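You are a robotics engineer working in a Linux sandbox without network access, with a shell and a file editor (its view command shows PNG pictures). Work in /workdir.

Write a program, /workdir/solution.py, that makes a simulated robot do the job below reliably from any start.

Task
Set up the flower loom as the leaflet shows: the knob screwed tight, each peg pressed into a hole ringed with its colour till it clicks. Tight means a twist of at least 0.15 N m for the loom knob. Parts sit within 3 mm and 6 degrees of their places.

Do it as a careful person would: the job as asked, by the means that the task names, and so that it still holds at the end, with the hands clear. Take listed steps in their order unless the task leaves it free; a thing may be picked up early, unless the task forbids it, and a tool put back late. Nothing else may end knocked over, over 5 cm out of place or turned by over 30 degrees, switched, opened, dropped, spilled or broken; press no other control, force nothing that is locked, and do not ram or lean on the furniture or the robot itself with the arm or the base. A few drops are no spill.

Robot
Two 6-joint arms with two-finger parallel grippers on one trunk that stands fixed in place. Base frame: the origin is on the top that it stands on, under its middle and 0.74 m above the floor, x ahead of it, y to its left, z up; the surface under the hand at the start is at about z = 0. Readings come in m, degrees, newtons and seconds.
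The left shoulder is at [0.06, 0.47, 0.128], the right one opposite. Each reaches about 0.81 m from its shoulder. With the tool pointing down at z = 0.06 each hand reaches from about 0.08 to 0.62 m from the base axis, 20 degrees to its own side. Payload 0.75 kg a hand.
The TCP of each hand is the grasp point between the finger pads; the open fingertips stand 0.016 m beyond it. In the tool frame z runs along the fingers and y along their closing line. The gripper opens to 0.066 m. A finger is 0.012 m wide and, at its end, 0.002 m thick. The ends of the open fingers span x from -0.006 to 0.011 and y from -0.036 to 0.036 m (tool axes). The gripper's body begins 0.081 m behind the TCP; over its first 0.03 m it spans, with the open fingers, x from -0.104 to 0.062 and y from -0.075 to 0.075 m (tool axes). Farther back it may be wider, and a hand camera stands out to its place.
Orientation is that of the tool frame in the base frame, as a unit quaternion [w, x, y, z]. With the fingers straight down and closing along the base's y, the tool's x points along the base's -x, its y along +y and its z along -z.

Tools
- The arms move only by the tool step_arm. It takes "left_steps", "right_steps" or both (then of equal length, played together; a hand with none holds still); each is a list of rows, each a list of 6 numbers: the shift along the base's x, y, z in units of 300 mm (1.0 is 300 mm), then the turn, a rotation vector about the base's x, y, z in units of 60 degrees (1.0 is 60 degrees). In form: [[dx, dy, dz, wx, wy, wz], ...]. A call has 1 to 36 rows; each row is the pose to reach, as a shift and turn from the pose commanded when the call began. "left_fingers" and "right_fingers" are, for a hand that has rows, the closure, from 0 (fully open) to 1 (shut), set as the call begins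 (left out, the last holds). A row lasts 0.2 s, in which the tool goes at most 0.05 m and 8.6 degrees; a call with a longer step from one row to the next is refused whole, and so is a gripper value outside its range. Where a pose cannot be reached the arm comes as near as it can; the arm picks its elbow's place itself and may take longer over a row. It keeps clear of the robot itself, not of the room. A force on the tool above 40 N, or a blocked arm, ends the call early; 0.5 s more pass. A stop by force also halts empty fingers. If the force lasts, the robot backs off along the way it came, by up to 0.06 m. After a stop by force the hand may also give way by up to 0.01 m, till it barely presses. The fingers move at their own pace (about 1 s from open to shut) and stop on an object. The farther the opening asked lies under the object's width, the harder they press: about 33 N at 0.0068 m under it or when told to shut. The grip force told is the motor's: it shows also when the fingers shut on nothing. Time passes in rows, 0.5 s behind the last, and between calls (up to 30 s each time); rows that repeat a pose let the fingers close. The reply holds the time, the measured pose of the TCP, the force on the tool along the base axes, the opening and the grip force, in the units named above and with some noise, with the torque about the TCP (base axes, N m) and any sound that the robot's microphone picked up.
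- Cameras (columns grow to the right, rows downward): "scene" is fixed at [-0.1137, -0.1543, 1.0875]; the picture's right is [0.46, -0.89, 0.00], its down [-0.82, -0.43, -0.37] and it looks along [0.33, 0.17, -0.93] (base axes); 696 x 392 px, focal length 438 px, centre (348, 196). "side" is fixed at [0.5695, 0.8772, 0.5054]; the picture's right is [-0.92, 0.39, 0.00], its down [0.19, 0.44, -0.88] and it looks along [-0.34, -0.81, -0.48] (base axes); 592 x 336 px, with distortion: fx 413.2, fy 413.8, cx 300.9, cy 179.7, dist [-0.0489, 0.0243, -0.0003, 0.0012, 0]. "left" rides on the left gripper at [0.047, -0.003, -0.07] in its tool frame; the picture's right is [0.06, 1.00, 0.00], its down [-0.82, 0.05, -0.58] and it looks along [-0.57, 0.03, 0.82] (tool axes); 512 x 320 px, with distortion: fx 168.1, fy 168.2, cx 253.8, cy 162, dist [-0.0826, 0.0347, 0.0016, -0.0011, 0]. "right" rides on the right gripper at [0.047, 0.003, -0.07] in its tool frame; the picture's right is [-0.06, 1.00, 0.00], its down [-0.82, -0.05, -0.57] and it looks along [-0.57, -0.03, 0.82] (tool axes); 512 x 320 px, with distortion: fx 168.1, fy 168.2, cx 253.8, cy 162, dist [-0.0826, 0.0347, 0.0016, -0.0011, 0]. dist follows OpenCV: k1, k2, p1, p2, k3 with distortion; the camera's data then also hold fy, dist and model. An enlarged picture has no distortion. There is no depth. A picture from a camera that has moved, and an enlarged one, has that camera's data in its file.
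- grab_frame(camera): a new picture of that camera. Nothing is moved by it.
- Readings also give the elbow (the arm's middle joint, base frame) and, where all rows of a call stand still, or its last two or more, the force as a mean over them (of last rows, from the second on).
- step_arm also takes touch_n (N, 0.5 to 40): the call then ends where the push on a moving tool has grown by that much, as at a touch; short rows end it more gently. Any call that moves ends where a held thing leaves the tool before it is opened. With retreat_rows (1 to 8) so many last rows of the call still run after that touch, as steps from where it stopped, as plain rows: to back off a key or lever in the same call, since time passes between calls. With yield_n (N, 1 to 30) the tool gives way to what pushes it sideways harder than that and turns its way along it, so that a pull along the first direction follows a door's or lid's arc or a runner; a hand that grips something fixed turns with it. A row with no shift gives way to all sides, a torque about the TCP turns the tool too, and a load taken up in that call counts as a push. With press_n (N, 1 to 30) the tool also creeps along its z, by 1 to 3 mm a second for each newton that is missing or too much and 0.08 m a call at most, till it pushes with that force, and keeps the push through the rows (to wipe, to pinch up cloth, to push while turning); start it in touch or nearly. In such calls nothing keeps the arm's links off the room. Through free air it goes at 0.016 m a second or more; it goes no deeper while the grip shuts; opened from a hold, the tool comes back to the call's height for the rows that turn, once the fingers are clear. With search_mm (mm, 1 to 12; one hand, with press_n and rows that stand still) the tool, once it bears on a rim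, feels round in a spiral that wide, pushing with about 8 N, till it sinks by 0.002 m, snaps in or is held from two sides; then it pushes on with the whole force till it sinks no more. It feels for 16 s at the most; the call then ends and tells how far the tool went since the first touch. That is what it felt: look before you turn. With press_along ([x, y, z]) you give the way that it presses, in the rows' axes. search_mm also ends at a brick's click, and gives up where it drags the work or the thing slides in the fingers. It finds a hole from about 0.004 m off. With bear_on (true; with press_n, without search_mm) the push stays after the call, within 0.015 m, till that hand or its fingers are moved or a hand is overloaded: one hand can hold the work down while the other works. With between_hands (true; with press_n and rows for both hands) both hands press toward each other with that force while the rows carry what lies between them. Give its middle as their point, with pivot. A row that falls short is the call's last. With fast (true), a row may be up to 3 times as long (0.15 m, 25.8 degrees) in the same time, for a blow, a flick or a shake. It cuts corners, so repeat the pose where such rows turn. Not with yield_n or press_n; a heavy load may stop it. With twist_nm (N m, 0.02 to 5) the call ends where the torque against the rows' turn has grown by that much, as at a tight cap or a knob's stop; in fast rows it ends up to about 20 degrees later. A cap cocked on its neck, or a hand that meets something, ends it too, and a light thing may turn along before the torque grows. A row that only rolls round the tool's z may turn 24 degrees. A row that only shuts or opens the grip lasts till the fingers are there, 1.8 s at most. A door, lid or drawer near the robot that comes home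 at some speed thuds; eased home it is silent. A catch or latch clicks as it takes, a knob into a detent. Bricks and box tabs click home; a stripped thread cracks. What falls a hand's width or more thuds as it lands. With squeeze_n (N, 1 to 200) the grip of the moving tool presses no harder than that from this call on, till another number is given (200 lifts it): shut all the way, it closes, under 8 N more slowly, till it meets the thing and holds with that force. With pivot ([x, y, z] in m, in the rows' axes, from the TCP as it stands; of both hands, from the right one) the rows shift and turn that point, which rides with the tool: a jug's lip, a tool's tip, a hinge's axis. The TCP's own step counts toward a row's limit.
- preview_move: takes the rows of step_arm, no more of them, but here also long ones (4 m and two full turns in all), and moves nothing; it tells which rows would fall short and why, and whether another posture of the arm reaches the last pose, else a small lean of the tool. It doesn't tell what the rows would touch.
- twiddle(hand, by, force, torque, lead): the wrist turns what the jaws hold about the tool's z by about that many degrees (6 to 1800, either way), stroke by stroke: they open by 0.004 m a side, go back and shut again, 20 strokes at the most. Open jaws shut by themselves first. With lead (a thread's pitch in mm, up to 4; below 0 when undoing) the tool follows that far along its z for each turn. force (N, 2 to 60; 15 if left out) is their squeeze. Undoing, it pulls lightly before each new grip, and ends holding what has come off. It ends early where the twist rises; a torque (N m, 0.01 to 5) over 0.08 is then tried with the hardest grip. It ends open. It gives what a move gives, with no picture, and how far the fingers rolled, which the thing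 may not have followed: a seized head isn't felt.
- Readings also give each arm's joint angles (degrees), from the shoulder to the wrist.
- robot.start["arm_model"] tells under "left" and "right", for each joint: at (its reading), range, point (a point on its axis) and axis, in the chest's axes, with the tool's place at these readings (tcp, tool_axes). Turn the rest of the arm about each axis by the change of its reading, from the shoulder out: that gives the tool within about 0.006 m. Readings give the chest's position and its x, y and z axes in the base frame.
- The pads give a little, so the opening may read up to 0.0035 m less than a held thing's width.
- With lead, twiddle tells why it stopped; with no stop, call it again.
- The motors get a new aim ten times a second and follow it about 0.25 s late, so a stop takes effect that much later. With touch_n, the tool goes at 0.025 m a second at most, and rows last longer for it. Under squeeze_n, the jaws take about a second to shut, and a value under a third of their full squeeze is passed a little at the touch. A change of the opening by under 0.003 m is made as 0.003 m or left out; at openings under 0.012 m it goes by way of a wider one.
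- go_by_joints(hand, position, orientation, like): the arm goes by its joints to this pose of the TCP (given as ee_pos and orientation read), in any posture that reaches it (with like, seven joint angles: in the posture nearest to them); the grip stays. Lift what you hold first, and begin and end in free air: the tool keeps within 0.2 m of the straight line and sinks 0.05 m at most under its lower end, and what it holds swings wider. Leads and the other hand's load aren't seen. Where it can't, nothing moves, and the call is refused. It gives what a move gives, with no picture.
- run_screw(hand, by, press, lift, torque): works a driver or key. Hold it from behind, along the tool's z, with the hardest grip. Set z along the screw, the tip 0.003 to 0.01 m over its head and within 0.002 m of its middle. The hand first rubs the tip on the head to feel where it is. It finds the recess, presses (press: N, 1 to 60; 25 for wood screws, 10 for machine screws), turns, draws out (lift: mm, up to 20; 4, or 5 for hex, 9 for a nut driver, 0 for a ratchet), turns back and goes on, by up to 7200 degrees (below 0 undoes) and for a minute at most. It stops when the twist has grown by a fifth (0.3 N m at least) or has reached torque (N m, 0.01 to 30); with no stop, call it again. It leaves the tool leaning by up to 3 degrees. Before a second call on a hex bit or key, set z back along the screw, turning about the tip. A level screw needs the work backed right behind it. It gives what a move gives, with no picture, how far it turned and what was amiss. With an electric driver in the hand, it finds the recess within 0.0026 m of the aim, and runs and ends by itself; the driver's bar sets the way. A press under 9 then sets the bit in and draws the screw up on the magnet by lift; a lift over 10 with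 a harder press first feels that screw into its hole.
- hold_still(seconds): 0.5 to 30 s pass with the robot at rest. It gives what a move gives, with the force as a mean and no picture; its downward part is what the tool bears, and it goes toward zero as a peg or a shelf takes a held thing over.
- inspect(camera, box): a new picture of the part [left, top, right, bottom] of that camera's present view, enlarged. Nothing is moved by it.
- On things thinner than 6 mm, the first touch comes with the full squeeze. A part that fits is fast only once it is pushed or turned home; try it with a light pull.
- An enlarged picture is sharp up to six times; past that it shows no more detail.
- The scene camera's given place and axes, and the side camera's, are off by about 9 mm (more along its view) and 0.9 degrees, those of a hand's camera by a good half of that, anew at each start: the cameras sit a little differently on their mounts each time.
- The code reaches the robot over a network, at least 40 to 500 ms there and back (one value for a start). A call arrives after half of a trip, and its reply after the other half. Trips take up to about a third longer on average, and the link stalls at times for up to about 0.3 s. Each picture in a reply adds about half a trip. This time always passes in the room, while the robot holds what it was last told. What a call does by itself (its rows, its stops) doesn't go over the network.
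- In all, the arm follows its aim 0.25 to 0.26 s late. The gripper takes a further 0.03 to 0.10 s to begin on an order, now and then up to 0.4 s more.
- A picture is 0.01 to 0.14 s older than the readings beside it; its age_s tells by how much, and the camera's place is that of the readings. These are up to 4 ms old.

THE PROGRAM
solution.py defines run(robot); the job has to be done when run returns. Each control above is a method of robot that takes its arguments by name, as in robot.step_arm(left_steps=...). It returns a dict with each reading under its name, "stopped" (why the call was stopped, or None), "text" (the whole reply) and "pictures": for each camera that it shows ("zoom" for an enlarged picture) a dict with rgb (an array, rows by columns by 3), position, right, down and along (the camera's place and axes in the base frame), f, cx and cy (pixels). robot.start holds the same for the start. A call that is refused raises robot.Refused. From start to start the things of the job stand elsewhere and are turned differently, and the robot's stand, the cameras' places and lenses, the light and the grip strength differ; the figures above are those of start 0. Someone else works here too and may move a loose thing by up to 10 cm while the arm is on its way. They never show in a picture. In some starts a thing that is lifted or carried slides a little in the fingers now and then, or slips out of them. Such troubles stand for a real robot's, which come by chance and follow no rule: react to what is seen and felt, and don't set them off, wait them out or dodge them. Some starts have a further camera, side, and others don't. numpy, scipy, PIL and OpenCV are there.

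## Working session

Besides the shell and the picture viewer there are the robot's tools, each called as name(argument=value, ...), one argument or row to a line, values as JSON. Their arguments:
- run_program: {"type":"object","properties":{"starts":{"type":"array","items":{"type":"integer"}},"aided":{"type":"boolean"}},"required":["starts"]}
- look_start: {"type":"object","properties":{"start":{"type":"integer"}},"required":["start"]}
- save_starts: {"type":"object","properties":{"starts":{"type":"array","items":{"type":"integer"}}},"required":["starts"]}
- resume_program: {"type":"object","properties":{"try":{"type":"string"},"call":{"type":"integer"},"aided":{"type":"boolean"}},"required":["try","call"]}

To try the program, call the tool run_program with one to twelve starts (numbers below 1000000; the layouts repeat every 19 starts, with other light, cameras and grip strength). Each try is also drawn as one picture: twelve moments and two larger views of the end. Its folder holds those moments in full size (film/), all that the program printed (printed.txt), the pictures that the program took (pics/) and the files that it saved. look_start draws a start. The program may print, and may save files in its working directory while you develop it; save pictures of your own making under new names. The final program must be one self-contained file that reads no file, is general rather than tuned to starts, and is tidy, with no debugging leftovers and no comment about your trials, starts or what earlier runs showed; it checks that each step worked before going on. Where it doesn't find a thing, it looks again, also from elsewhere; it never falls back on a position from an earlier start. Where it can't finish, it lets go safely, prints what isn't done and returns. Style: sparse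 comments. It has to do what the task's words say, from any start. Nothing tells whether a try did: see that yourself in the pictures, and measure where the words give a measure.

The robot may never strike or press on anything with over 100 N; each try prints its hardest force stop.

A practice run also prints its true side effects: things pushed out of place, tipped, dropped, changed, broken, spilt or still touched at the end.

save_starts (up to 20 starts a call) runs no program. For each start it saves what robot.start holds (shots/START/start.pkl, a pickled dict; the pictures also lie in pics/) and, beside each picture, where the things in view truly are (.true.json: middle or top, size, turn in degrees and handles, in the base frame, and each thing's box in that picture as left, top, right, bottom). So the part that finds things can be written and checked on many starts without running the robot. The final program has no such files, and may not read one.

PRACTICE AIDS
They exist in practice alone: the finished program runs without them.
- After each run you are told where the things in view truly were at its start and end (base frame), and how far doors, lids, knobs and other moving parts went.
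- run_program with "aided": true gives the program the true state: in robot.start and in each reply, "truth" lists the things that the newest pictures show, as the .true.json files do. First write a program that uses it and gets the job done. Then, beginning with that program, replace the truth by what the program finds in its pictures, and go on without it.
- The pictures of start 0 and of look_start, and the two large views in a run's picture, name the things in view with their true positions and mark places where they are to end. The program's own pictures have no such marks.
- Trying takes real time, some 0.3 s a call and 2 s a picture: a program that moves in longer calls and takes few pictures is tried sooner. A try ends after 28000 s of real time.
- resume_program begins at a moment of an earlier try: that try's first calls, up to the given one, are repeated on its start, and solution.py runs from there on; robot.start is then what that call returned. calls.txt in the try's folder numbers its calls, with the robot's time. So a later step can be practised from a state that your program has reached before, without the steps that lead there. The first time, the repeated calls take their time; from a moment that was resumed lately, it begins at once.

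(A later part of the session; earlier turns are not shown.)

```bash
cd /workdir && cat src/d_arm.py src/e_room.py src/f_calib.py
```

```text
# ---------------------------------------------------------------- arms

JOINTS = [0, 1, 3, 4, 5, 6]
OPEN = 66 * MM
TIP = np.array([3, 0, 15]) * MM
AHEAD = 10 * DEG


def hand_balls():
    """The shut hand as balls in the tool frame: place, radius and the side of the finger that each rides on."""
    balls = []
    for side, z in itertools.product((1, -1), np.r_[15:-9:-2, -13:-62:-7]):
        r = 0 if z > -10 else 5
        low, high = np.interp(-z, [-15, 0, 20, 60], [-2.5, -7.5, -15, -28]), np.interp(-z, [-15, 0, 20, 60], [8.5, 11.5, 16.5, 28])
        inner, outer = .14 * (15 - z), 1.7 + .47 * (15 - z)
        for x in np.linspace(low + r, high - r, int((high - low) / (3 + r)) + 1):
            balls += [(x, side * y, z, r, side) for y in (inner + r, outer - r)]
    balls += [(x, y, -88, 20, 0) for x in (-12, 12) for y in range(-60, 61, 20)]
    balls += [(x, 0, z, 20, 0) for x in (28, 44) for z in (-88, -100)]
    balls += [(x, y, z, 20, 0) for x in (-40, -60, -80, -100) for y in (-6, 6) for z in (-106, -128)]
    balls += [(0, 0, z, 35, 0) for z in range(-125, -230, -25)]
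    return np.array(balls) * [MM, MM, MM, MM, 1]


HAND = hand_balls()
HAND_BODY = np.r_[np.flatnonzero(HAND[:, 2] < -20 * MM), len(HAND) + np.arange(11)]


def hand_at(T, opening):
    places = HAND[:, :3] + np.outer(HAND[:, 4], [0, opening / 2, 0])
    return np.c_[apply(T, places), HAND[:, 3]]


class Arm:
    """Poses and `q` are calibrated ones; `aim` is the command, in the motors' own angles."""

    STIFFNESS = np.array([43, 265, 227, 10.4, 37, 10.4])

    def __init__(self, robot, name):
        self.robot, self.name = robot, name
        start, model = robot.start, robot.start['arm_model'][name]
        chest = np.array(start['chest position'])
        self.zero = np.radians(model['at'])[JOINTS]
        self.limits = np.radians(model['range'])[JOINTS]
        self.points = np.array(model['point'])[JOINTS] + chest
        self.axes = np.array([unit(model['axis'][j]) for j in JOINTS])
        x, _, z = model['tool_axes']
        self.home = pose(axes(x, z), model['tcp'] + chest)
        self.shoulder = self.points[1]
        self.side = np.sign(self.shoulder[1])
        self.lens = start['pictures'][name]
        self.given_mount = inv(self.home) @ camera_pose(self.lens)
        self.mount = self.given_mount.copy()
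        self.offset = np.zeros(6)
        self.aim = self.zero.copy()
        self.slack = np.zeros(6)
        self.bias = np.zeros(6)
        self.held, self.grip = None, np.eye(4)
        self.tint = (0, 0)
        self.heard, self.gripping = '', False
        self.adrift, self.parked = True, False
        self.read(start)

    def chain(self, q):
        T, points, spin = np.eye(4), [], []
        for p, a, angle in zip(self.points, self.axes, q - self.zero):
            points.append(T[:3, :3] @ p + T[:3, 3])
            spin.append(T[:3, :3] @ a)
            R = rot(a * angle)
            T = T @ pose(R, p - R @ p)
        return T @ self.home, np.array(points), np.array(spin)

    def fk(self, q):
        return self.chain(q)[0]

    def jacobian(self, q):
        T, points, spin = self.chain(q)
        return T, np.vstack([np.cross(spin, T[:3, 3] - points).T, spin.T])

    def ik(self, T, margin=6 * DEG):
        """The posture with the elbow up and the wrist bent down, or None."""
        upper, fore = self.points[2] - self.shoulder, self.points[4] - self.points[2]
        a, b = dist(upper, 0), dist(fore, 0)
        wrist = T[:3, 3] - dist(self.home[:3, 3], self.points[4]) * T[:3, 2] - self.shoulder
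        span = dist(wrist, 0)
        if not .1 < span < (a + b) * (1 - margin / 15):
            return None
        rise = np.arcsin(wrist[2] / span)
        high = rise + np.arccos((a * a + span * span - b * b) / (2 * a * span))
        low = rise - np.arccos((b * b + span * span - a * a) / (2 * b * span))
        bearing = np.arctan2(wrist[1], wrist[0])
        lift = np.arctan2(upper[2], upper[:2] @ unit(fore[:2])) - high
        forearm = rot(UP * bearing) @ rot([0, -low, 0])
        z, x = T[:3, 2] @ forearm, T[:3, 0] @ forearm
        roll, bend = np.arctan2(-z[1], -z[2]), np.arccos(np.clip(z[0], -1, 1))
        x = x @ rot([-roll, 0, 0]) @ rot([0, bend, 0])
        q = np.array([bearing * self.axes[0, 2], self.zero[1] + lift, self.zero[2] + np.arcsin(fore[2] / b) - low - lift,
                      roll * self.axes[3] @ -unit(fore), bend, np.arctan2(x[1], -x[2]) * self.axes[5] @ self.home[:3, 2]])
        inside = (q > self.limits[:, 0] + margin) & (q < self.limits[:, 1] - margin)
        return q if inside.all() and bend > 3 * margin and abs(roll) < 130 * DEG else None

    def polished(self, q, T):
        F, J = self.jacobian(q)
        return q + np.linalg.solve(J, difference(T, F))

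    def balls(self, q, opening=None):
        T, joints, _ = self.chain(q)
        links = np.vstack([np.linspace(joints[1], joints[2], 7), np.linspace(joints[2], joints[4], 7)])[3:]
        load = self.held.part.balls if self.held else np.zeros((0, 4))
        load = np.c_[apply(T @ self.grip, load[:, :3]), load[:, 3]]
        return np.vstack([hand_at(T, self.width if opening is None else opening), np.c_[links, np.where(dist(links, joints[2]) < .02, 55, 35) * MM], load])

    def refined(self, q, T):
        """Joint readings sharpened by a pose reading."""
        F, J = self.jacobian(q)
        weight = 1 / np.r_[[.12 * MM] * 3, [.06 * DEG] * 3]
        A = np.vstack([J * weight[:, None], np.eye(6) / (.06 * DEG)])
        return q + np.linalg.lstsq(A, np.r_[difference(T, F) * weight, np.zeros(6)], rcond=None)[0]

    def read(self, reply):
        get = lambda key: reply[f'{self.name}_{key}']
        T = pose(quaternion_matrix(get('orientation')), get('ee_pos'))
        self.motors = self.refined(np.radians(get('joint angles'))[JOINTS], T)
        self.width, self.force = get('gripper_width'), np.array(get('ft_force'))
        self.twist = -T[:3, 2] @ get('ft_torque')
        self.reply = reply
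        self.heard += ' '.join(line for line in reply.get('text', '').splitlines() if line.startswith('heard'))

    @property
    def q(self):
        return self.motors + self.offset

    @property
    def T(self):
        return self.fk(self.q)

    def stretch(self, q):
        return dist(self.chain(q)[1][4, :2], self.shoulder[:2])

    def sag(self, q):
        """Where the joints rest, beside their command, but for friction."""
        return np.array([0, 2.2 * self.stretch(q), .5, 0, 0, 0]) * DEG + self.bias

    def friction(self, q):
        return np.array([.11, .25 + self.stretch(q), .35, .15, .15, .15]) * DEG

    @property
    def goal(self):
        """The posture in which the present command should leave a free arm."""
        return self.aim + self.sag(self.aim) - self.slack + self.offset

    def anchor(self):
        """Rows are relative to the last command; this makes that command a known one."""
        self.bias = np.zeros(6)
        self.aim = self.motors - self.sag(self.motors)
        T = self.fk(self.aim)
        self.read(self.robot.go_by_joints(hand=self.name, position=T[:3, 3].tolist(), orientation=quaternion(T).tolist()))
        self.slack = np.clip(self.aim + self.sag(self.aim) - self.motors, -self.friction(self.aim), self.friction(self.aim))
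        self.adrift = False

    def lose_track(self):
        """After a stop the command is the pose at which the arm was then."""
        self.bias, self.slack, self.adrift = np.zeros(6), np.zeros(6), True
        self.aim = self.motors - self.sag(self.motors) * (.5 if self.reply['stopped'] else 1)

    def play(self, aims, opening=None, **options):
        if opening is not None:
            options[f'{self.name}_fingers'], self.gripping = float(np.clip(1 - opening / OPEN, 0, 1)), opening == 0
        for k in range(0, len(aims), 36):
            part, before = aims[k:k + 36], self.fk(self.aim)
            rows = [(difference(self.fk(q), before) / np.repeat([.3, 60 * DEG], 3)).tolist() for q in part]
            self.read(self.robot.step_arm(**{f'{self.name}_steps': rows}, **options))
            if self.reply['stopped'] or 'out of reach' in self.reply['text']:
                self.lose_track()
                raise Stopped(f'the {self.name} arm was stopped: {self.reply["stopped"] or "out of reach"}')
            band = self.friction(part[-1])
            for aim in part:
                self.aim, self.slack = aim, np.clip(self.slack + aim - self.aim, -band, band)
        return self.reply

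    def follow(self, postures, speed=.2, rest=2, **options):
        """Runs through postures with a soft start and end, leading each joint by its friction."""
        path = np.array([self.goal, *postures])
        fine = np.concatenate([np.linspace(a, b, 6, endpoint=False) for a, b in zip(path, path[1:])] + [path[-1:]])
        poses = [self.fk(q) for q in fine]
        steps = np.array([difference(b, a) for a, b in zip(poses, poses[1:])])
        turn_rate = min(34, 10 + 150 * speed) * DEG
        seconds = np.maximum(dist(steps[:, :3], 0) / min(speed, .17), dist(steps[:, 3:], 0) / turn_rate)
        clock = np.r_[0, np.cumsum(np.maximum(seconds, np.abs(np.diff(fine, axis=0)).max(1) / (50 * DEG)) + 1e-9)]
        n = int(np.ceil(clock[-1] / .2))
        pace = np.ones(1) if n < 2 else np.r_[.5, np.ones(n - 1), .5]
        ticks = np.r_[0, np.cumsum(pace)] / pace.sum() * clock[-1]
        marks = np.array([np.interp(ticks, clock, column) for column in fine.T]).T - self.offset
        aims, slack = [], self.slack
        for before, q in zip(marks, marks[1:]):
            band = self.friction(q)
            slack = np.clip(slack + (q - before) * band / (.12 * DEG), -band, band)
            aims.append(q - self.sag(q) + slack)
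        return self.play(aims + aims[-1:] * rest, **options)

    def straight(self, T, q=None):
        start = self.fk(self.goal if q is None else q)
        d = difference(T, start)
        n = int(max(dist(d[:3], 0) / .012, dist(d[3:], 0) / (8 * DEG))) + 1
        poses = [nudged(start, d * k / n) for k in range(1, n + 1)]
        postures = [self.ik(P, margin=DEG) for P in poses]
        if any(q is None for q in postures):
            return None
        return [self.polished(q, P) for q, P in zip(postures, poses)]

    def line(self, T, speed=.1, **options):
        postures = self.straight(T)
        if postures is None:
            raise Failed(f'the {self.name} hand cannot reach {np.round(T[:3, 3], 3)}')
        return self.follow(postures, speed, **options)

    def miss(self, T, point=TIP):
        return apply(inv(T) @ self.T, point) - point

    def glide(self, T, speed=.04, **options):
        """A slow line through free air; what the joints fall short by is made up for in the next moves."""
        self.line(T, speed, **options)
        self.bias = self.bias + .6 * (self.q - self.goal)

    def line_up(self, T, way, across, point=TIP):
        """Comes along `way` to T, and comes again while a point of the tool ends out of line."""
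        for attempt in range(4):
            if attempt:
                self.line(shifted(T, -way * 10 * MM), .06, rest=1)
            self.glide(T)
            if dist(np.cross(apply(self.T, point) - apply(T, point), way), 0) < across * (1 + attempt / 5):
                return

    def lean(self, q, force, rest=2):
        """Commands the posture q with so much more as makes the soft joints push with that force."""
        F, J = self.jacobian(q)
        torque = J.T @ np.r_[force, np.cross(F[:3, :3] @ TIP, force)]
        return self.follow([q + torque / self.STIFFNESS], .03, rest)

    def roll(self, angle, step=15 * DEG, rest=2):
        """Turns the tool about its own z, by the last joint alone."""
        n, turn = int(abs(angle) / step) + 1, np.eye(6)[5] * angle * np.sign(self.axes[5] @ self.home[:3, 2])
        self.play([self.aim + turn * k / n for k in [*range(1, n + 1)] + [n] * rest])

    def fingers(self, opening, **options):
        rows = 2 + int(5 * abs(opening - self.width) / OPEN)
        return self.play([self.aim] * rows, opening, **options)

    def viewpoint(self, target, R, distance):
        """The pose with orientation R from which the target shows clear of the fingers."""
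        return pose(R, target - R @ (np.array([-np.sin(AHEAD), 0, np.cos(AHEAD)]) * distance + self.mount[:3, 3]))

    def look(self, point=None, radius=None, box=None):
        """An enlarged picture of a ball of that radius, of a box, or the whole view."""
        size = np.array(self.lens['rgb'].shape[1::-1], float)
        middle, half = size / 2, size / 2
        if point is not None:
            c = apply(inv(self.T @ self.mount), point)
            depth = max(c[2], .02)
            n = c[:2] / depth
            k1, k2 = self.lens.get('dist', [0, 0])[:2]
            middle = n * (1 + k1 * (n @ n) + k2 * (n @ n) ** 2) * self.lens['f'] + [self.lens['cx'], self.lens['cy']]
            half = size / size[1] * np.clip(radius / depth * self.lens['f'] * (1 + n @ n / 2), size[1] / 12, size[1] / 2)
            middle = np.clip(middle, half, size - half)
        box = np.r_[middle - half, middle + half] if box is None else np.tile(size, 2) * box
        picture = self.robot.inspect(camera=self.name, box=np.round(box).astype(int).tolist())['pictures']['zoom']
        self.motors = self.refined(self.motors, camera_pose(picture) @ inv(self.given_mount))
        view = View(picture, self.T @ self.mount, self, self.motors.copy())
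        view.balance(self.tint)
        fingers = hand_at(self.T, self.width)[:, :3]
        for side in (1, -1):
            view.hidden |= view.hull(fingers[(HAND[:, 4] == side) & (HAND[:, 2] > -45 * MM)])
        grow = int(1.6 * MM * view.scale(self.T[:3, 3])) | 1
        view.hidden = cv2.dilate(view.hidden, np.ones((grow, grow)))
        return view

    def placed(self, view):
        view.T = self.fk(view.q + self.offset) @ self.mount
        return view


# ---------------------------------------------------------------- obstacles and paths

class Block:
    """A box, or with `bore` a tube along z, given by its middle and half sizes."""

    def __init__(self, T, half, bore=None):
        self.back, self.half, self.bore = inv(T), np.array(half), bore
        self.middle, self.size = T[:3, 3], dist(half, 0)

    def gaps(self, points):
        d = np.abs(apply(self.back, points))
        if self.bore is None:
            d -= self.half
        else:
            out = np.hypot(d[:, 0], d[:, 1])
            d = np.c_[np.maximum(out - self.half[0], self.bore - out if self.bore else -1), d[:, 2] - self.half[1]]
        return dist(np.maximum(d, 0), 0) + np.minimum(d.max(1), 0)


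def tube(T, radius, low, high, bore=0.):
    return Block(T @ flat(0, 0, (low + high) / 2, 0), (radius, (high - low) / 2), bore)


def box(T, low, high):
    return Block(T @ pose(p=np.add(low, high) / 2), np.subtract(high, low) / 2)


def base_blocks(T):
    dowels = [tube(T @ pose(p=p), 3 * MM, 0, 38 * MM) for p in polar(75 * MM, np.radians([22.5, 112.5, 202.5, 292.5]))]
    return [box(T, (-PLATE, -PLATE, 0), (PLATE, PLATE, PLATE_TOP)), tube(T, 11 * MM, 0, 40 * MM), tube(T, 4 * MM, 0, STUD_TOP)] + dowels


def tray_blocks(T):
    bars = [box(T, np.array([x - 11, -83, 0]) * MM, np.array([x + 11, 83, 18]) * MM) for x in (-22, 22)]
    return [box(T, np.array([-41, -105, -10]) * MM, np.array([249, 105, 6]) * MM)] + bars


def clearances(balls, blocks):
    middle = balls[:, :3].mean(0)
    reach = (dist(balls[:, :3], middle) + balls[:, 3]).max() + .04
    return np.array([(b.gaps(balls[:, :3]) - balls[:, 3]).min() if dist(b.middle, middle) < reach + b.size else .04 for b in blocks])


def clearance(balls, blocks):
    return clearances(balls, blocks).min(initial=.04)


def thinned(balls):
    return balls[(balls[:, 3] > 5 * MM) | (np.arange(len(balls)) % 7 == 0)]


def between(a, b):
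    return (cdist(a[:, :3], b[:, :3]) - a[:, 3:] - b[:, 3]).min()


def route(arm, q, blocks, other):
    """Postures that lead clear of everything from where the arm is to q, or None."""
    start, other = arm.goal, thinned(other.balls(other.q))

    def room(postures):
        balls = np.vstack([thinned(arm.balls(p)) for p in postures])
        return np.r_[clearances(balls, blocks), between(balls, other) - 5 * MM]

    ends = room([start, q])
    margins = np.minimum(.02, np.minimum(.8 * ends, ends) - MM)

    def free(a, b):
        n = int(np.abs(b - a)[:5].sum() / (3 * DEG) + abs(b - a)[5] / (8 * DEG)) + 2
        return all((room(part) >= margins).all() for part in np.array_split(np.linspace(a, b, n + 1)[1:], max(1, n // 6)))

    def raised(p, height):
        T = arm.fk(p)
        out = T[:3, 3] - arm.shoulder
        inward = -unit(out * [1, 1, 0]) * np.clip(dist(out[:2], 0) - .42, 0, .1) * height / .1
        return arm.ik(shifted(T, UP * height + inward), margin=2 * DEG)

    def detours():
        for a, b in ((0, 0), (.05, 0), (0, .05), (.05, .05), (.11, .11)):
            yield [raised(start, a)] * (a > 0) + [raised(q, b)] * (b > 0)
        rng = np.random.default_rng(0)
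        for k in range(250):
            middle = start + (q - start) * rng.uniform(.2, .8) + rng.normal(size=6) * [12, 12, 12, 10, 10, 25] * DEG * (1 + k / 100)
            middle = arm.ik(shifted(arm.fk(middle), UP * .05))
            yield [raised(start, .04)] * (k % 2) + [middle] + [raised(q, .04)] * (k // 2 % 2)

    for vias in detours():
        path = [start, *vias, q]
        if all(p is not None for p in vias) and all(map(free, path, path[1:])):
            return path[1:]
    return None


# ---------------------------------------------------------------- calibration

CORNER = np.array([8.5, 0, 15.5]) * MM


def fingertips(views):
    """The pixels of the two open fingers' inner tip corners, from pictures of one box with changing background."""
    lightest = np.max([v.score('light') / np.percentile(v.score('light'), 75) for v in views], 0)
    mask = cv2.morphologyEx((lightest < .56).astype(np.uint8), cv2.MORPH_OPEN, np.ones((3, 3)))
    count, labels, stats, middles = cv2.connectedComponentsWithStats(mask)
    if count < 3:
        return None
    corners = []
    for side, label in zip((-1, 1), sorted(1 + np.argsort(stats[1:, 4])[-2:], key=lambda k: middles[k, 0])):
        rows, columns = np.nonzero(labels == label)
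        k = (rows + side * columns * .8).argmin()
        corners.append((columns[k], rows[k]))
    return np.array(corners, float)


def calibrate(arms, wheels, sightings, tips):
    """Fits joint offsets, camera mounts and the wheels' poses to the rims and fingertips seen; returns the misses."""
    start = dict(wheels)
    give = np.r_[np.tile([.05] * 6 + [5 * MM] * 3 + [.008] * 3, len(arms)), np.tile([.03, .03, .03, .03, .1], len(wheels))]

    def misses(x):
        parts = iter(np.split(x, np.cumsum([6, 6] * len(arms) + [5] * len(wheels))))
        for arm in arms:
            arm.offset, mount = next(parts), next(parts)
            arm.mount = nudged(arm.given_mount, mount)
        for wheel in wheels:
            wheels[wheel] = nudged(start[wheel], np.insert(next(parts), 2, 0))
        out = [wheel.misses(wheels[wheel], view.arm.placed(view), index, px) for wheel, view, index, px in sightings]
        for view, width, px in tips:
            view.T = view.arm.mount
            out.append(((view.project(CORNER + np.outer([-.5, .5], [0, width, 0])) - px) / view.scale(CORNER) / MM).ravel())
        return out

    x = np.zeros(len(give))
    for loss, scale in (('soft_l1', 1), ('cauchy', .5)):
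        x = least_squares(lambda x: np.r_[np.concatenate(misses(x)), .2 * x / give], x, x_scale=give, loss=loss,
                          f_scale=scale, max_nfev=40).x
    return np.array([np.median(np.abs(m)) for m in misses(x)[:len(sightings)]])
```

```bash
cd /workdir && cat src/g_find.py src/h_job.py
```

```text
# ---------------------------------------------------------------- finding things

CELL = 2 * MM
CHART = np.stack(np.meshgrid(np.arange(-.1, .7, CELL), np.arange(-.62, .62, CELL), [0.], indexing='ij'), -1)[:, :, 0]
RACK = np.array([(x, y, 18) for x in (-22, 22) for y in (-72, -24, 24, 72)]) * MM


def table_tint(views):
    """How the table's colour in these pictures differs from a grey green."""
    u, v = (np.concatenate([view.score(k)[view.hidden == 0][::17] for view in views]) for k in 'uv')
    table = u < np.percentile(u, 60)
    return np.median(u[table]) + .06, np.median(v[table]) + .19


def charted(views, images, z):
    """The images laid on the level z, one layer for each; masked where unseen."""
    layers = []
    for view, image in zip(views, images):
        px = view.project(CHART + UP * z).astype(np.float32)
        layers.append(cv2.remap(np.where(view.hidden, np.nan, image).astype(np.float32), px, None, cv2.INTER_LINEAR, borderValue=np.nan))
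    return np.ma.masked_invalid(layers)


def rack_spots(view):
    """Pixels of the dark holes in wood."""
    light, size = view.score('light'), view.scale(view.on_plane(view.size / 2, 0)) * MM
    around = cv2.morphologyEx(light, cv2.MORPH_CLOSE, np.ones((int(11 * size) | 1,) * 2))
    spots = []
    for px in blobs((light < .6 * around) & (view.hidden == 0), 6):
        middle = px.mean(0)
        place = view.on_plane(middle, RACK[0, 2])
        spread = np.sqrt(np.linalg.eigvalsh(np.cov(view.on_plane(px, RACK[0, 2])[:, :2].T)).clip(0)) * 2 / MM
        rim = view.project(place + polar(6.5 * MM, np.arange(8) * np.pi / 4))
        if 1.6 < spread[0] and spread[1] < min(4.8, 1.6 * spread[0]) and np.median(view.sample(view.score('wood'), rim)) > 1:
            spots.append(middle)
    return np.array(spots).reshape(-1, 2)


def find_tray(views, side):
    """A tray's pose by the holes of its rack; the origin lies under their middle."""
    spots = np.vstack([view.on_plane(rack_spots(view), RACK[0, 2]) for view in views]) @ [1, 1j, 0]
    spots, model = spots[spots.imag * side > .05], RACK @ [1, 1j, 0]
    best = (4.2, None)
    for spot, hole, yaw in itertools.product(spots, model, np.arange(-30, 31, 2) * DEG):
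        gaps = np.abs(spots[:, None] - spot - (model - hole) * np.exp(1j * yaw))
        quality = np.clip(1 - (gaps.min(0) / (7 * MM)) ** 2, 0, 1).sum()
        if quality > best[0]:
            best = (quality, gaps)
    if best[1] is None:
        return None
    keep = best[1].min(1) < 5 * MM
    spots, model = spots[keep], model[best[1].argmin(1)[keep]]
    yaw = np.angle(np.vdot(model - model.mean(), spots - spots.mean()))
    middle = spots.mean() - np.exp(1j * yaw) * model.mean()
    return flat(middle.real, middle.imag, 0, yaw)


def fit_tray(T, views):
    """Corrects a tray's pose by those of its rack's holes that show."""
    sightings = []
    for view in views:
        for px in rack_spots(view):
            away = dist(view.project(apply(T, RACK)), px) / view.scale(T[:3, 3])
            sightings += [(view, RACK[away.argmin()], px)] * int(away.min() < 7 * MM)
    posed = lambda x: nudged(T, np.r_[x[:3], 0, 0, x[3]])
    misses = lambda x: np.concatenate([(view.project(apply(posed(x), hole)) - px) / view.scale(T[:3, 3]) / (.4 * MM)
                                       for view, hole, px in sightings] + [x / [3 * MM, 3 * MM, 2 * MM, .02]])
    return posed(least_squares(misses, np.zeros(4), x_scale=[MM, MM, MM, .01], loss='soft_l1').x)


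def find_leaflet(views):
    """The foot of the leaflet, as its x and its least and greatest y."""
    white = [(view.score('v') > -.16) & (np.abs(view.score('u') - .05) < .12)
             & (view.score('pale') > 1.25 * np.percentile(view.score('pale'), 35)) for view in views]
    chart = (charted(views, white, 0).mean(0).filled(0) > .6) & (CHART[..., 0] > .38) & (np.abs(CHART[..., 1]) < .45)
    chart = cv2.morphologyEx(chart.astype(np.uint8), cv2.MORPH_CLOSE, np.ones((5, 5)))
    chart = cv2.morphologyEx(chart, cv2.MORPH_OPEN, np.ones((3, 25)))
    rows = np.nonzero(chart.sum(1) * CELL > .12)[0]
    if not len(rows):
        return None
    ys = CHART[0, chart[rows[0]:rows[0] + 8].any(0), 1]
    return CHART[rows[0], 0, 0], ys.min(), ys.max()


def plate_gaps(T, eye, rays):
    eye, rays, corner = apply(inv(T), eye), rays @ T[:3, :3], 6 * MM
    levels = np.linspace(2 * MM, PLATE_TOP, 6)[:, None, None]
    d = np.abs(eye[:2] + rays[:, :2] * (levels - eye[2]) / rays[:, 2:]) - PLATE + corner
    return (dist(np.maximum(d, 0), 0) + np.minimum(d.max(-1), 0)).min(0) - corner


def fit_base(T, views, rise=.1 * MM):
    """Fits the base's plate to the edges of the wood near it; returns its pose and the share of edge points that agree."""
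    corners = np.array(list(itertools.product((-PLATE, PLATE), (-PLATE, PLATE), (0, PLATE_TOP))))
    give = np.array([.03, .03, rise, .3])
    for reach, scale in ((12 * MM, 2 * MM), (4 * MM, .6 * MM)):
        outlines = []
        for view in views:
            hull, band = view.hull(apply(T, corners)), reach * view.scale(T[:3, 3])
            outlines.append(view.outline(view.mask('wood'), grown(hull, band) & grown(1 - hull, band), 200))
        posed = lambda x: nudged(T, np.r_[x[:3], 0, 0, x[3]])
        gaps = lambda x: np.concatenate([plate_gaps(posed(x), *outline) for outline in outlines]) / scale
        x, _ = solve(lambda x: np.r_[gaps(x) / np.hypot(1, gaps(x)), x / give], np.zeros(4), np.array([MM, MM, MM, .01]))
        agree, T = (np.abs(gaps(x)) < 2.5).sum() / (len(gaps(x)) + 20), posed(x)
    return T, agree


def find_base(views, trays):
    wood = charted(views, [view.mask('wood') for view in views], PLATE_TOP).mean(0).filled(0).astype(np.float32)
    for T in trays:
        wood[tray_blocks(T)[0].gaps(CHART.reshape(-1, 3)).reshape(wood.shape) < 10 * MM] = 0
    cells = np.moveaxis(np.indices((151, 151)), 0, -1) * CELL - .15
    best = (-np.inf, None)
    for yaw in np.arange(-45, 45, 3) * DEG:
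        d = np.abs(cells @ rot(UP * yaw)[:2, :2]).max(-1) - PLATE
        fit = cv2.filter2D(wood, -1, ((d < 0) - 1. * ((d > 0) & (d < 15 * MM))).astype(np.float32), borderType=cv2.BORDER_CONSTANT)
        if fit.max() > best[0]:
            best = (fit.max(), flat(*CHART.reshape(-1, 3)[fit.argmax()], yaw))
    T, agree = fit_base(best[1], views)
    return T if best[0] * CELL ** 2 > 2 * PLATE ** 2 and agree > .4 else None


def leaflet_cover(view, leaflet):
    x, low, high = leaflet
    return view.hull([(x + up * .7, y, up) for up in (0, .15, .3) for y in (low, high)
                      if apply(inv(view.T), (x + up * .7, y, up))[2] > 0] or [(0, 0, -1)])


def peg_guesses(view, px, z):
    """Poses, lying and standing, for a patch that may be one peg or two."""
    guesses = []
    points = view.on_plane(px, z)
    along = np.linalg.eigh(np.cov(points.T))[1][:, 2]
    parts = [points]
    if len(px) / view.scale(points.mean(0)) ** 2 > 520 * MM ** 2:
        for way in (along, np.cross(UP, along)):
            ahead = (points - points.mean(0)) @ way > 0
            parts += [points[ahead], points[~ahead]]
    for part in parts:
        along = np.linalg.eigh(np.cov(part.T))[1][:, 2]
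        guesses += [PEG.at(part.mean(0), along * way) for way in (1, -1)]
    return guesses + [PEG.at(view.on_plane(px.mean(0), z + 26 * MM) - UP * 4 * MM, -UP)]


def find_pegs(shots, give, known=(), levels=(10 * MM,), most=6):
    """The poses of the pegs on masks of one colour, given as (view, mask); known poses are tried first."""
    left, found = [(view, mask & ~view.hidden) for view, mask in shots], []

    def explain(guesses, near):
        T, overlap = max((PEG.trace(T, near, give) for T in guesses), key=lambda fit: fit[1])
        if overlap < .62:
            return False
        found.extend([T] * all(dist(PEG.middle(T), PEG.middle(P)) > 8 * MM for P in found))
        for view, mask in left:
            mask &= ~grown(PEG.cover(view, T), (1.2 if any(view is v for v, _ in near) else 4) * MM * view.scale(PEG.middle(T)))
        return True

    for T in known:
        explain([T, PEG.at(PEG.middle(T), -T[:3, 2])], left)
    for _ in range(3 * most):
        patches = []
        for view, mask in left:
            rough = grown(view.hidden, 3)
            for px in blobs(mask, 25):
                place = view.on_plane(px.mean(0), levels[0])
                area = len(px) / (view.scale(place) * MM) ** 2
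                cut = px.min() < 2 or (px > view.size - 3).any() or view.sample(rough, px).any()
                if area > (200 if cut else 90) and view.steepness(place) > .6:
                    patches.append((min(area, 900 - area) - 300 * cut + 300 * view.steepness(place), view, mask, px))
        if not patches or len(found) >= most:
            break
        _, view, mask, px = max(patches, key=lambda patch: patch[0])
        middle = view.on_plane(px.mean(0), levels[0])
        others = [shot for shot in left if shot[0].arm is view.arm and shot[0].clear(middle)
                  and shot[0].steepness(middle) > .6 and dist(shot[0].T[:3, 3], view.T[:3, 3]) > .02]
        near = [(view, mask)] + sorted(others, key=lambda shot: -shot[0].steepness(middle))[:2]
        if not any(explain(peg_guesses(view, px, z), near) for z in levels):
            mask[px[:, 1], px[:, 0]] = 0
    return found


def knob_mask(view, middle):
    """The pale patch near that place."""
    pale, px, size = view.score('pale'), view.project(middle), view.scale(middle)
    away = dist(np.moveaxis(np.indices(pale.shape)[::-1], 0, -1), px) / size
    top, ground = np.percentile(pale[away < 12 * MM], 80), np.percentile(pale[(away > 20 * MM) & (away < 30 * MM)], 75)
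    return ((pale > ground + .3 * (top - ground)) & (view.score('v') > -.35)).astype(np.uint8)


def find_knob(views, skip):
    """The pose of the one pale, round thing; `skip` gives for each view the pixels to leave out."""
    cells = dist(np.moveaxis(np.indices((31, 31)), 0, -1), 15) * CELL
    kernel = lambda mask: (mask / mask.sum()).astype(np.float32)
    layers = charted(views, [np.where(mask, np.nan, np.log(view.score('pale') + 5) - 2 * np.maximum(view.score('u') - .17, 0)) for view, mask in zip(views, skip)], 20 * MM)
    contrasts = []
    for layer in layers:
        seen = cv2.filter2D(1 - layer.mask.astype(np.float32), -1, kernel(cells < 9 * MM))
        mean = lambda mask: cv2.filter2D(layer.filled(0), -1, kernel(mask)) / (cv2.filter2D(1 - layer.mask.astype(np.float32), -1, kernel(mask)) + 1e-6)
        band = (cells > 22 * MM) & (cells < 30 * MM)
        around = np.max([mean(np.rot90(band & (np.indices(band.shape).min(0) >= 15), k)) for k in range(4)], 0)
        contrasts.append(np.ma.masked_where(seen < .99, mean(cells < 9 * MM) - around))
    contrasts = np.ma.array(contrasts)
    contrast = contrasts.sum(0).filled(0) / (contrasts.count(0) + .7)
    middle = CHART.reshape(-1, 3)[contrast.argmax()] + UP * 15 * MM
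    near = sorted((view for view in views if view.clear(middle, 25)), key=lambda view: -view.steepness(middle))[:2]
    if contrast.max() < .25 or not near:
        return None
    return KNOB.trace(KNOB.at(middle, -UP), [(view, knob_mask(view, middle)) for view in near], (.01, .01, MM, .03, .03))[0]


# ---------------------------------------------------------------- what is where

# Places of the hand, with its turn and its lean, from which an arm sees its half of the table.
SURVEYS = [[(.06, .21, -40, 0), (.22, .3, 15, 12), (.29, .23, -10, 0), (.39, .33, 10, 0), (.5, .27, -10, 0)],
           [(.02, .19, -70, 0), (.14, .1, -50, 0), (.24, .26, 30, 15), (.33, .46, 40, 10), (.33, .2, -30, 0),
            (.45, .45, 20, 0), (.43, .12, -30, 0), (.52, .3, 0, -10)]]


class Bench:
    """Keeps track of the things on the table, and moves the hands clear of them."""

    def __init__(self, robot):
        self.robot = robot
        self.arms = [Arm(robot, name) for name in ('left', 'right')]
        self.scene_camera = np.array(robot.start['pictures']['scene']['position'])
        self.chance = np.random.default_rng(0)
        self.base = self.leaflet = self.knob = None
        self.trays, self.wheels, self.pegs = [], {}, []
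        self.mounted, self.seated, self.known_meetings = [], {}, {}
        self.strokes, self.unsure = 0, True
        self.calibrated = self.tight = self.checked = False

    def other(self, arm):
        return self.arms[arm is self.arms[0]]

    def by_reach(self, point):
        return sorted(self.arms, key=lambda arm: dist(point[:2], arm.shoulder[:2]))

    def things(self):
        things = [*self.wheels.values(), self.knob, *self.pegs, *self.seated.values()]
        return [thing for thing in things if thing and all(thing is not arm.held for arm in self.arms)]

    def grounds(self):
        """The table and what stands firm on it."""
        blocks = [box(np.eye(4), (-1, -1, -.1), (1, 1, 0))] + [block for T in self.trays for block in tray_blocks(T)]
        return blocks + (base_blocks(self.base) if self.base is not None else [])

    def stands(self):
        """The robot's own fixed parts, with the berth that it gives them."""
        eye = self.scene_camera
        feet = [tube(flat(*arm.shoulder[:2], 0, 0), r, 0, top) for arm in self.arms for r, top in ((.113, .093), (.056, .157))]
        return feet + [tube(np.eye(4), .05, 0, .3), tube(pose(axes([1, 0, 0], eye)), .05, 0, dist(eye, 0))]

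    def room(self):
        I = np.eye(4)
        x, low, high = self.leaflet or (.48, -.3, .3)
        blocks = [box(I, (.7, -1, 0), (1, 1, 1)), box(I, (-1, -1, 0), (1, -.63, 1)), box(I, (.5, -1, .52), (1, 1, 1)),
                  box(pose(rot([0, -55 * DEG, 0]), (x - 4 * MM, 0, 0)), (0, low - 4 * MM, -.2), (.4, high + 4 * MM, 0))]
        return blocks + [box(I, (-.2, -.6, 0), (.7, .6, .08))] * (self.base is None)

    def obstacles(self, but=None):
        return self.room() + self.stands() + self.grounds() + [block for thing in self.things() if thing is not but for block in thing.blocks()]

    def fits(self, arm, T, margin, blocks):
        """The posture for a pose, if it is within reach and clear."""
        q = arm.ik(T)
        return q if q is not None and clearance(thinned(arm.balls(q)), blocks) > margin else None

    def move(self, arm, T, alone=False, **options):
        q, other = arm.ik(T, margin=2 * DEG), self.other(arm)
        if q is None:
            raise Failed(f'the {arm.name} hand cannot reach {np.round(T[:3, 3], 3)}')
        if arm.adrift:
            arm.anchor()
        if not (alone or other.held or other.parked) and between(thinned(arm.balls(q)), thinned(other.balls(other.q))) < .08:
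            self.park(other)
        path = route(arm, arm.polished(q, T), self.obstacles(), other)
        if path is None:
            raise Failed(f'no way for the {arm.name} hand to {np.round(T[:3, 3], 3)}')
        arm.bias, arm.parked = arm.bias * 0, False
        arm.follow(path, **options)

    def park(self, arm):
        if not arm.parked:
            self.move(arm, pose(rot(UP * -20 * DEG * arm.side) @ DOWN, (.28, .36 * arm.side, .19)), alone=True)
            arm.parked = True

    def view_from(self, arm, point, radius, bearing, tilt, distance, yaws=(0, 45, -45, 90, -90, 135, -135)):
        """A picture of a place, from a camera about that far towards that bearing; None if there is no room."""
        ray, blocks = -polar(np.sin(tilt), bearing, np.cos(tilt)), self.obstacles()
        facing = np.arctan2(*(point - arm.shoulder)[1::-1])
        options = []
        for yaw in yaws:
            R = axes(-polar(1, facing + yaw * DEG), ray) @ rot([0, AHEAD, 0])
            T = arm.viewpoint(point, R, distance)
            q = self.fits(arm, T, .02, blocks)
            if q is not None:
                options.append((np.abs(q - arm.q).max() + abs(yaw) / 100, T))
        if not options:
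            return None
        self.move(arm, min(options, key=lambda option: option[0])[1], opening=OPEN, rest=3)
        return arm.look(point, radius)

    def views_round(self, arm, point, radius, count, tilt, distance):
        facing, views = np.arctan2(*(point - arm.shoulder)[1::-1]), []
        for k in range(count):
            for swing, slant in itertools.product((0, .5, -.5, 1, -1), (tilt, tilt * 1.5, tilt * 2.2)):
                view = self.view_from(arm, point, radius, facing + np.pi + (k - (count - 1) / 2) * 2 + swing * (1 if k else -1), slant, distance)
                if view:
                    views.append(view)
                    break
        if len(views) < 2:
            raise Failed(f'the {arm.name} hand has no room to look at {np.round(point, 2)}')
        return views

    def survey(self, arm, places, tips=None, spread=0.):
        views, blocks = [], self.obstacles()
        for x, y, yaw, lean in places:
            R = rot([0, lean * DEG, 0]) @ rot(UP * yaw * DEG * arm.side) @ DOWN
            poses = (pose(R, (x, y * arm.side, .235) + self.chance.uniform(-1, 1, 3) * [1, 1, .3] * (spread + k * 3 * MM)) for k in range(20))
            for T in itertools.islice((T for T in poses if self.fits(arm, T, .015, blocks) is not None), 1):
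                self.move(arm, T, opening=OPEN, rest=3)
                views += [arm.look(box=(left, 0, left + .45, .45)) for left in (.11, .44)]
                if tips is not None:
                    tips.append(arm.look(apply(arm.T, CORNER), 34 * MM))
        self.move(arm, pose(rot([-25 * DEG * arm.side, 0, 0]) @ rot(UP * -80 * DEG * arm.side) @ DOWN, (.3, .13 * arm.side, .25)), rest=3)
        views.append(arm.look(box=(.2, 0, .8, .6)))
        self.park(arm)
        return views

    def sight(self, arm, wheel):
        """The wheel's rims from where the hand is, as a list of none or one sighting."""
        thing = self.wheels[wheel]
        for radius in (wheel.radius + .025, wheel.radius + .11):
            view = arm.look(thing.middle, radius)
            found = wheel.match(view, thing.middle[2], yaw_of(thing.T))
            if found:
                if dist(found[0][:3, 3], thing.middle) > .04:
                    thing.T = found[0]
                return [(wheel, view, *found[1:])]
        return []

    def orbit(self, arm, wheel, count):
        """Sightings of a wheel from well spread postures."""
        sightings, blocks = [], self.obstacles()
        for k, yaw in enumerate(np.linspace(-105, 105, count) * DEG):
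            middle = self.wheels[wheel].middle
            facing = np.arctan2(*(middle - arm.shoulder)[1::-1])
            for swing, distance in itertools.product(np.array([0, 1, -1, 2, -2, 3]) * .9, (.28, .24) if k % 2 else (.21, .25)):
                T = arm.viewpoint(middle, rot(polar(24 * DEG, k * 2.4 + swing)) @ rot(UP * (facing + yaw)) @ DOWN, distance)
                if self.fits(arm, T, .025, blocks) is not None:
                    self.move(arm, T, rest=4)
                    sightings += self.sight(arm, wheel)
                    break
        self.park(arm)
        return sightings

    def find_wheels(self, views):
        for wheel in (RING, DISC):
            if self.wheels.get(wheel) not in self.mounted:
                found = [match for match in (wheel.match(view, 20 * MM) for view in views) if match]
                if not found:
                    raise Lost(f'the {wheel.name} was not found')
                self.wheels[wheel] = Thing(wheel, max(found, key=lambda match: len(match[1]))[0])

    def prepare(self):
        """Looks the table over, and learns how the arms and their cameras differ from their readings."""
        for arm in self.arms:
            self.park(arm)
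        views, self.tips = [], []
        for arm in self.arms:
            close = []
            own = self.survey(arm, SURVEYS[0], close)
            arm.tint, px = table_tint(own), fingertips(close)
            for view in own:
                view.balance(arm.tint)
            views += own
            self.tips += [(close[0], arm.width, px)] * (px is not None)
        for attempt in range(3):
            try:
                self.find_wheels(views)
                self.sightings = [s for wheel, thing in self.wheels.items() for s in self.orbit(self.by_reach(thing.middle)[0], wheel, 10)]
                self.poses = {wheel: thing.T for wheel, thing in self.wheels.items()}
                misses = calibrate(self.arms, self.poses, self.sightings, self.tips)
                self.sightings = [s for s, miss in zip(self.sightings, misses) if miss < .6]
                if all(sum(view.arm is arm for _, view, _, _ in self.sightings) >= 8 for arm in self.arms):
                    return self.join_arms(views)
            except Failed:
                pass
            views = [view for arm in self.arms for view in self.survey(arm, SURVEYS[1 - attempt % 2])]
        raise Failed('the ring and the disc were not seen well enough')

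    def join_arms(self, views):
        """Sets the offsets of the two first joints so that both arms see the base in one place."""
        own = [[arm.placed(view) for view in views if view.arm is arm] for arm in self.arms]
        base = find_base(views, [T for T in map(find_tray, own, (1, -1)) if T is not None])
        if base is None:
            raise Failed('the base was not found')
        seen = [fit_base(base, part, MM)[0] for part in own]
        swing = [np.r_[np.cross(arm.axes[0], T[:3, 3] - arm.shoulder)[:2], PLATE * arm.axes[0, 2]] for arm, T in zip(self.arms, seen)]
        gap = difference(*seen)[[0, 1, 5]] * [1, 1, PLATE]
        turns = np.linalg.lstsq(np.r_[np.c_[-swing[0], swing[1]], .03 * np.eye(2)], np.r_[gap, 0, 0], rcond=None)[0]
        note('join', difference(*seen) / np.repeat([MM, DEG], 3), turns / DEG, (gap - np.c_[-swing[0], swing[1]] @ turns) * 1e3)
        for arm, turn in zip(self.arms, turns):
            arm.offset[0] += turn
        return [view.arm.placed(view) for view in views]

    def shift_loom(self, change):
        self.base = change @ self.base
        for thing in self.mounted + list(self.seated.values()):
            thing.T = change @ thing.T

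    def place_base(self, base):
        """Takes a new pose of the base, whose sides look alike, with all that sits on it."""
        if self.base is None:
            self.base = base
        yaw = yaw_of(self.base) + wrap(yaw_of(base) - yaw_of(self.base), np.pi / 2)
        self.shift_loom(flat(*base[:3, 3], yaw) @ inv(self.base))

    def peg_shots(self, views, colour, others=()):
        """The masks of that colour, without the leaflet, the rims, the pegs in place and any others."""
        shots = []
        for view in views:
            mask = view.mask(colour) & ~leaflet_cover(view, self.leaflet)
            for wheel, thing in self.wheels.items():
                for hole in apply(thing.T, wheel.holes[wheel.tints == colour]):
                    if view.shows(hole, -60):
                        mask &= ~view.hull(hole + polar(RIM + 3 * MM, np.arange(12) * np.pi / 6))
            for peg in [*self.seated.values(), *others]:
                if peg.colour == colour and view.shows(peg.middle, -100):
                    mask &= ~grown(PEG.cover(view, peg.T), (MM if peg in others else 4 * MM) * view.scale(peg.middle))
            shots.append((view, mask))
        return shots

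    def take_stock(self, views):
        trays = [find_tray([view for view in views if view.arm is arm], arm.side) for arm in self.arms]
        self.trays = max([T for T in trays if T is not None], self.trays, key=len)
        self.leaflet = find_leaflet(views) or (.48, -.3, .3)
        base = find_base(views, self.trays)
        if base is not None and (self.base is None or dist(base[:3, 3], self.base[:3, 3]) < .15):
            self.place_base(base)
        if self.base is None:
            raise Lost('the base was not found')
        self.find_wheels(views)
        if self.knob not in self.mounted:
            skip = [leaflet_cover(view, self.leaflet) | view.hull(apply(self.base, polar(.02, np.arange(6))) + UP * np.tile([[.03], [.075]], (3, 1)))
                    | np.bitwise_or.reduce([grown(wheel.cover(view, thing.T), 5) for wheel, thing in self.wheels.items()]) for view in views]
            T = find_knob(views, skip)
            self.knob = None if T is None else Thing(KNOB, T)
        self.pegs = [Thing(PEG, T, colour) for colour in COLOURS for T in find_pegs(self.peg_shots(views, colour), (.02, .02, MM, 1, .04))]
```

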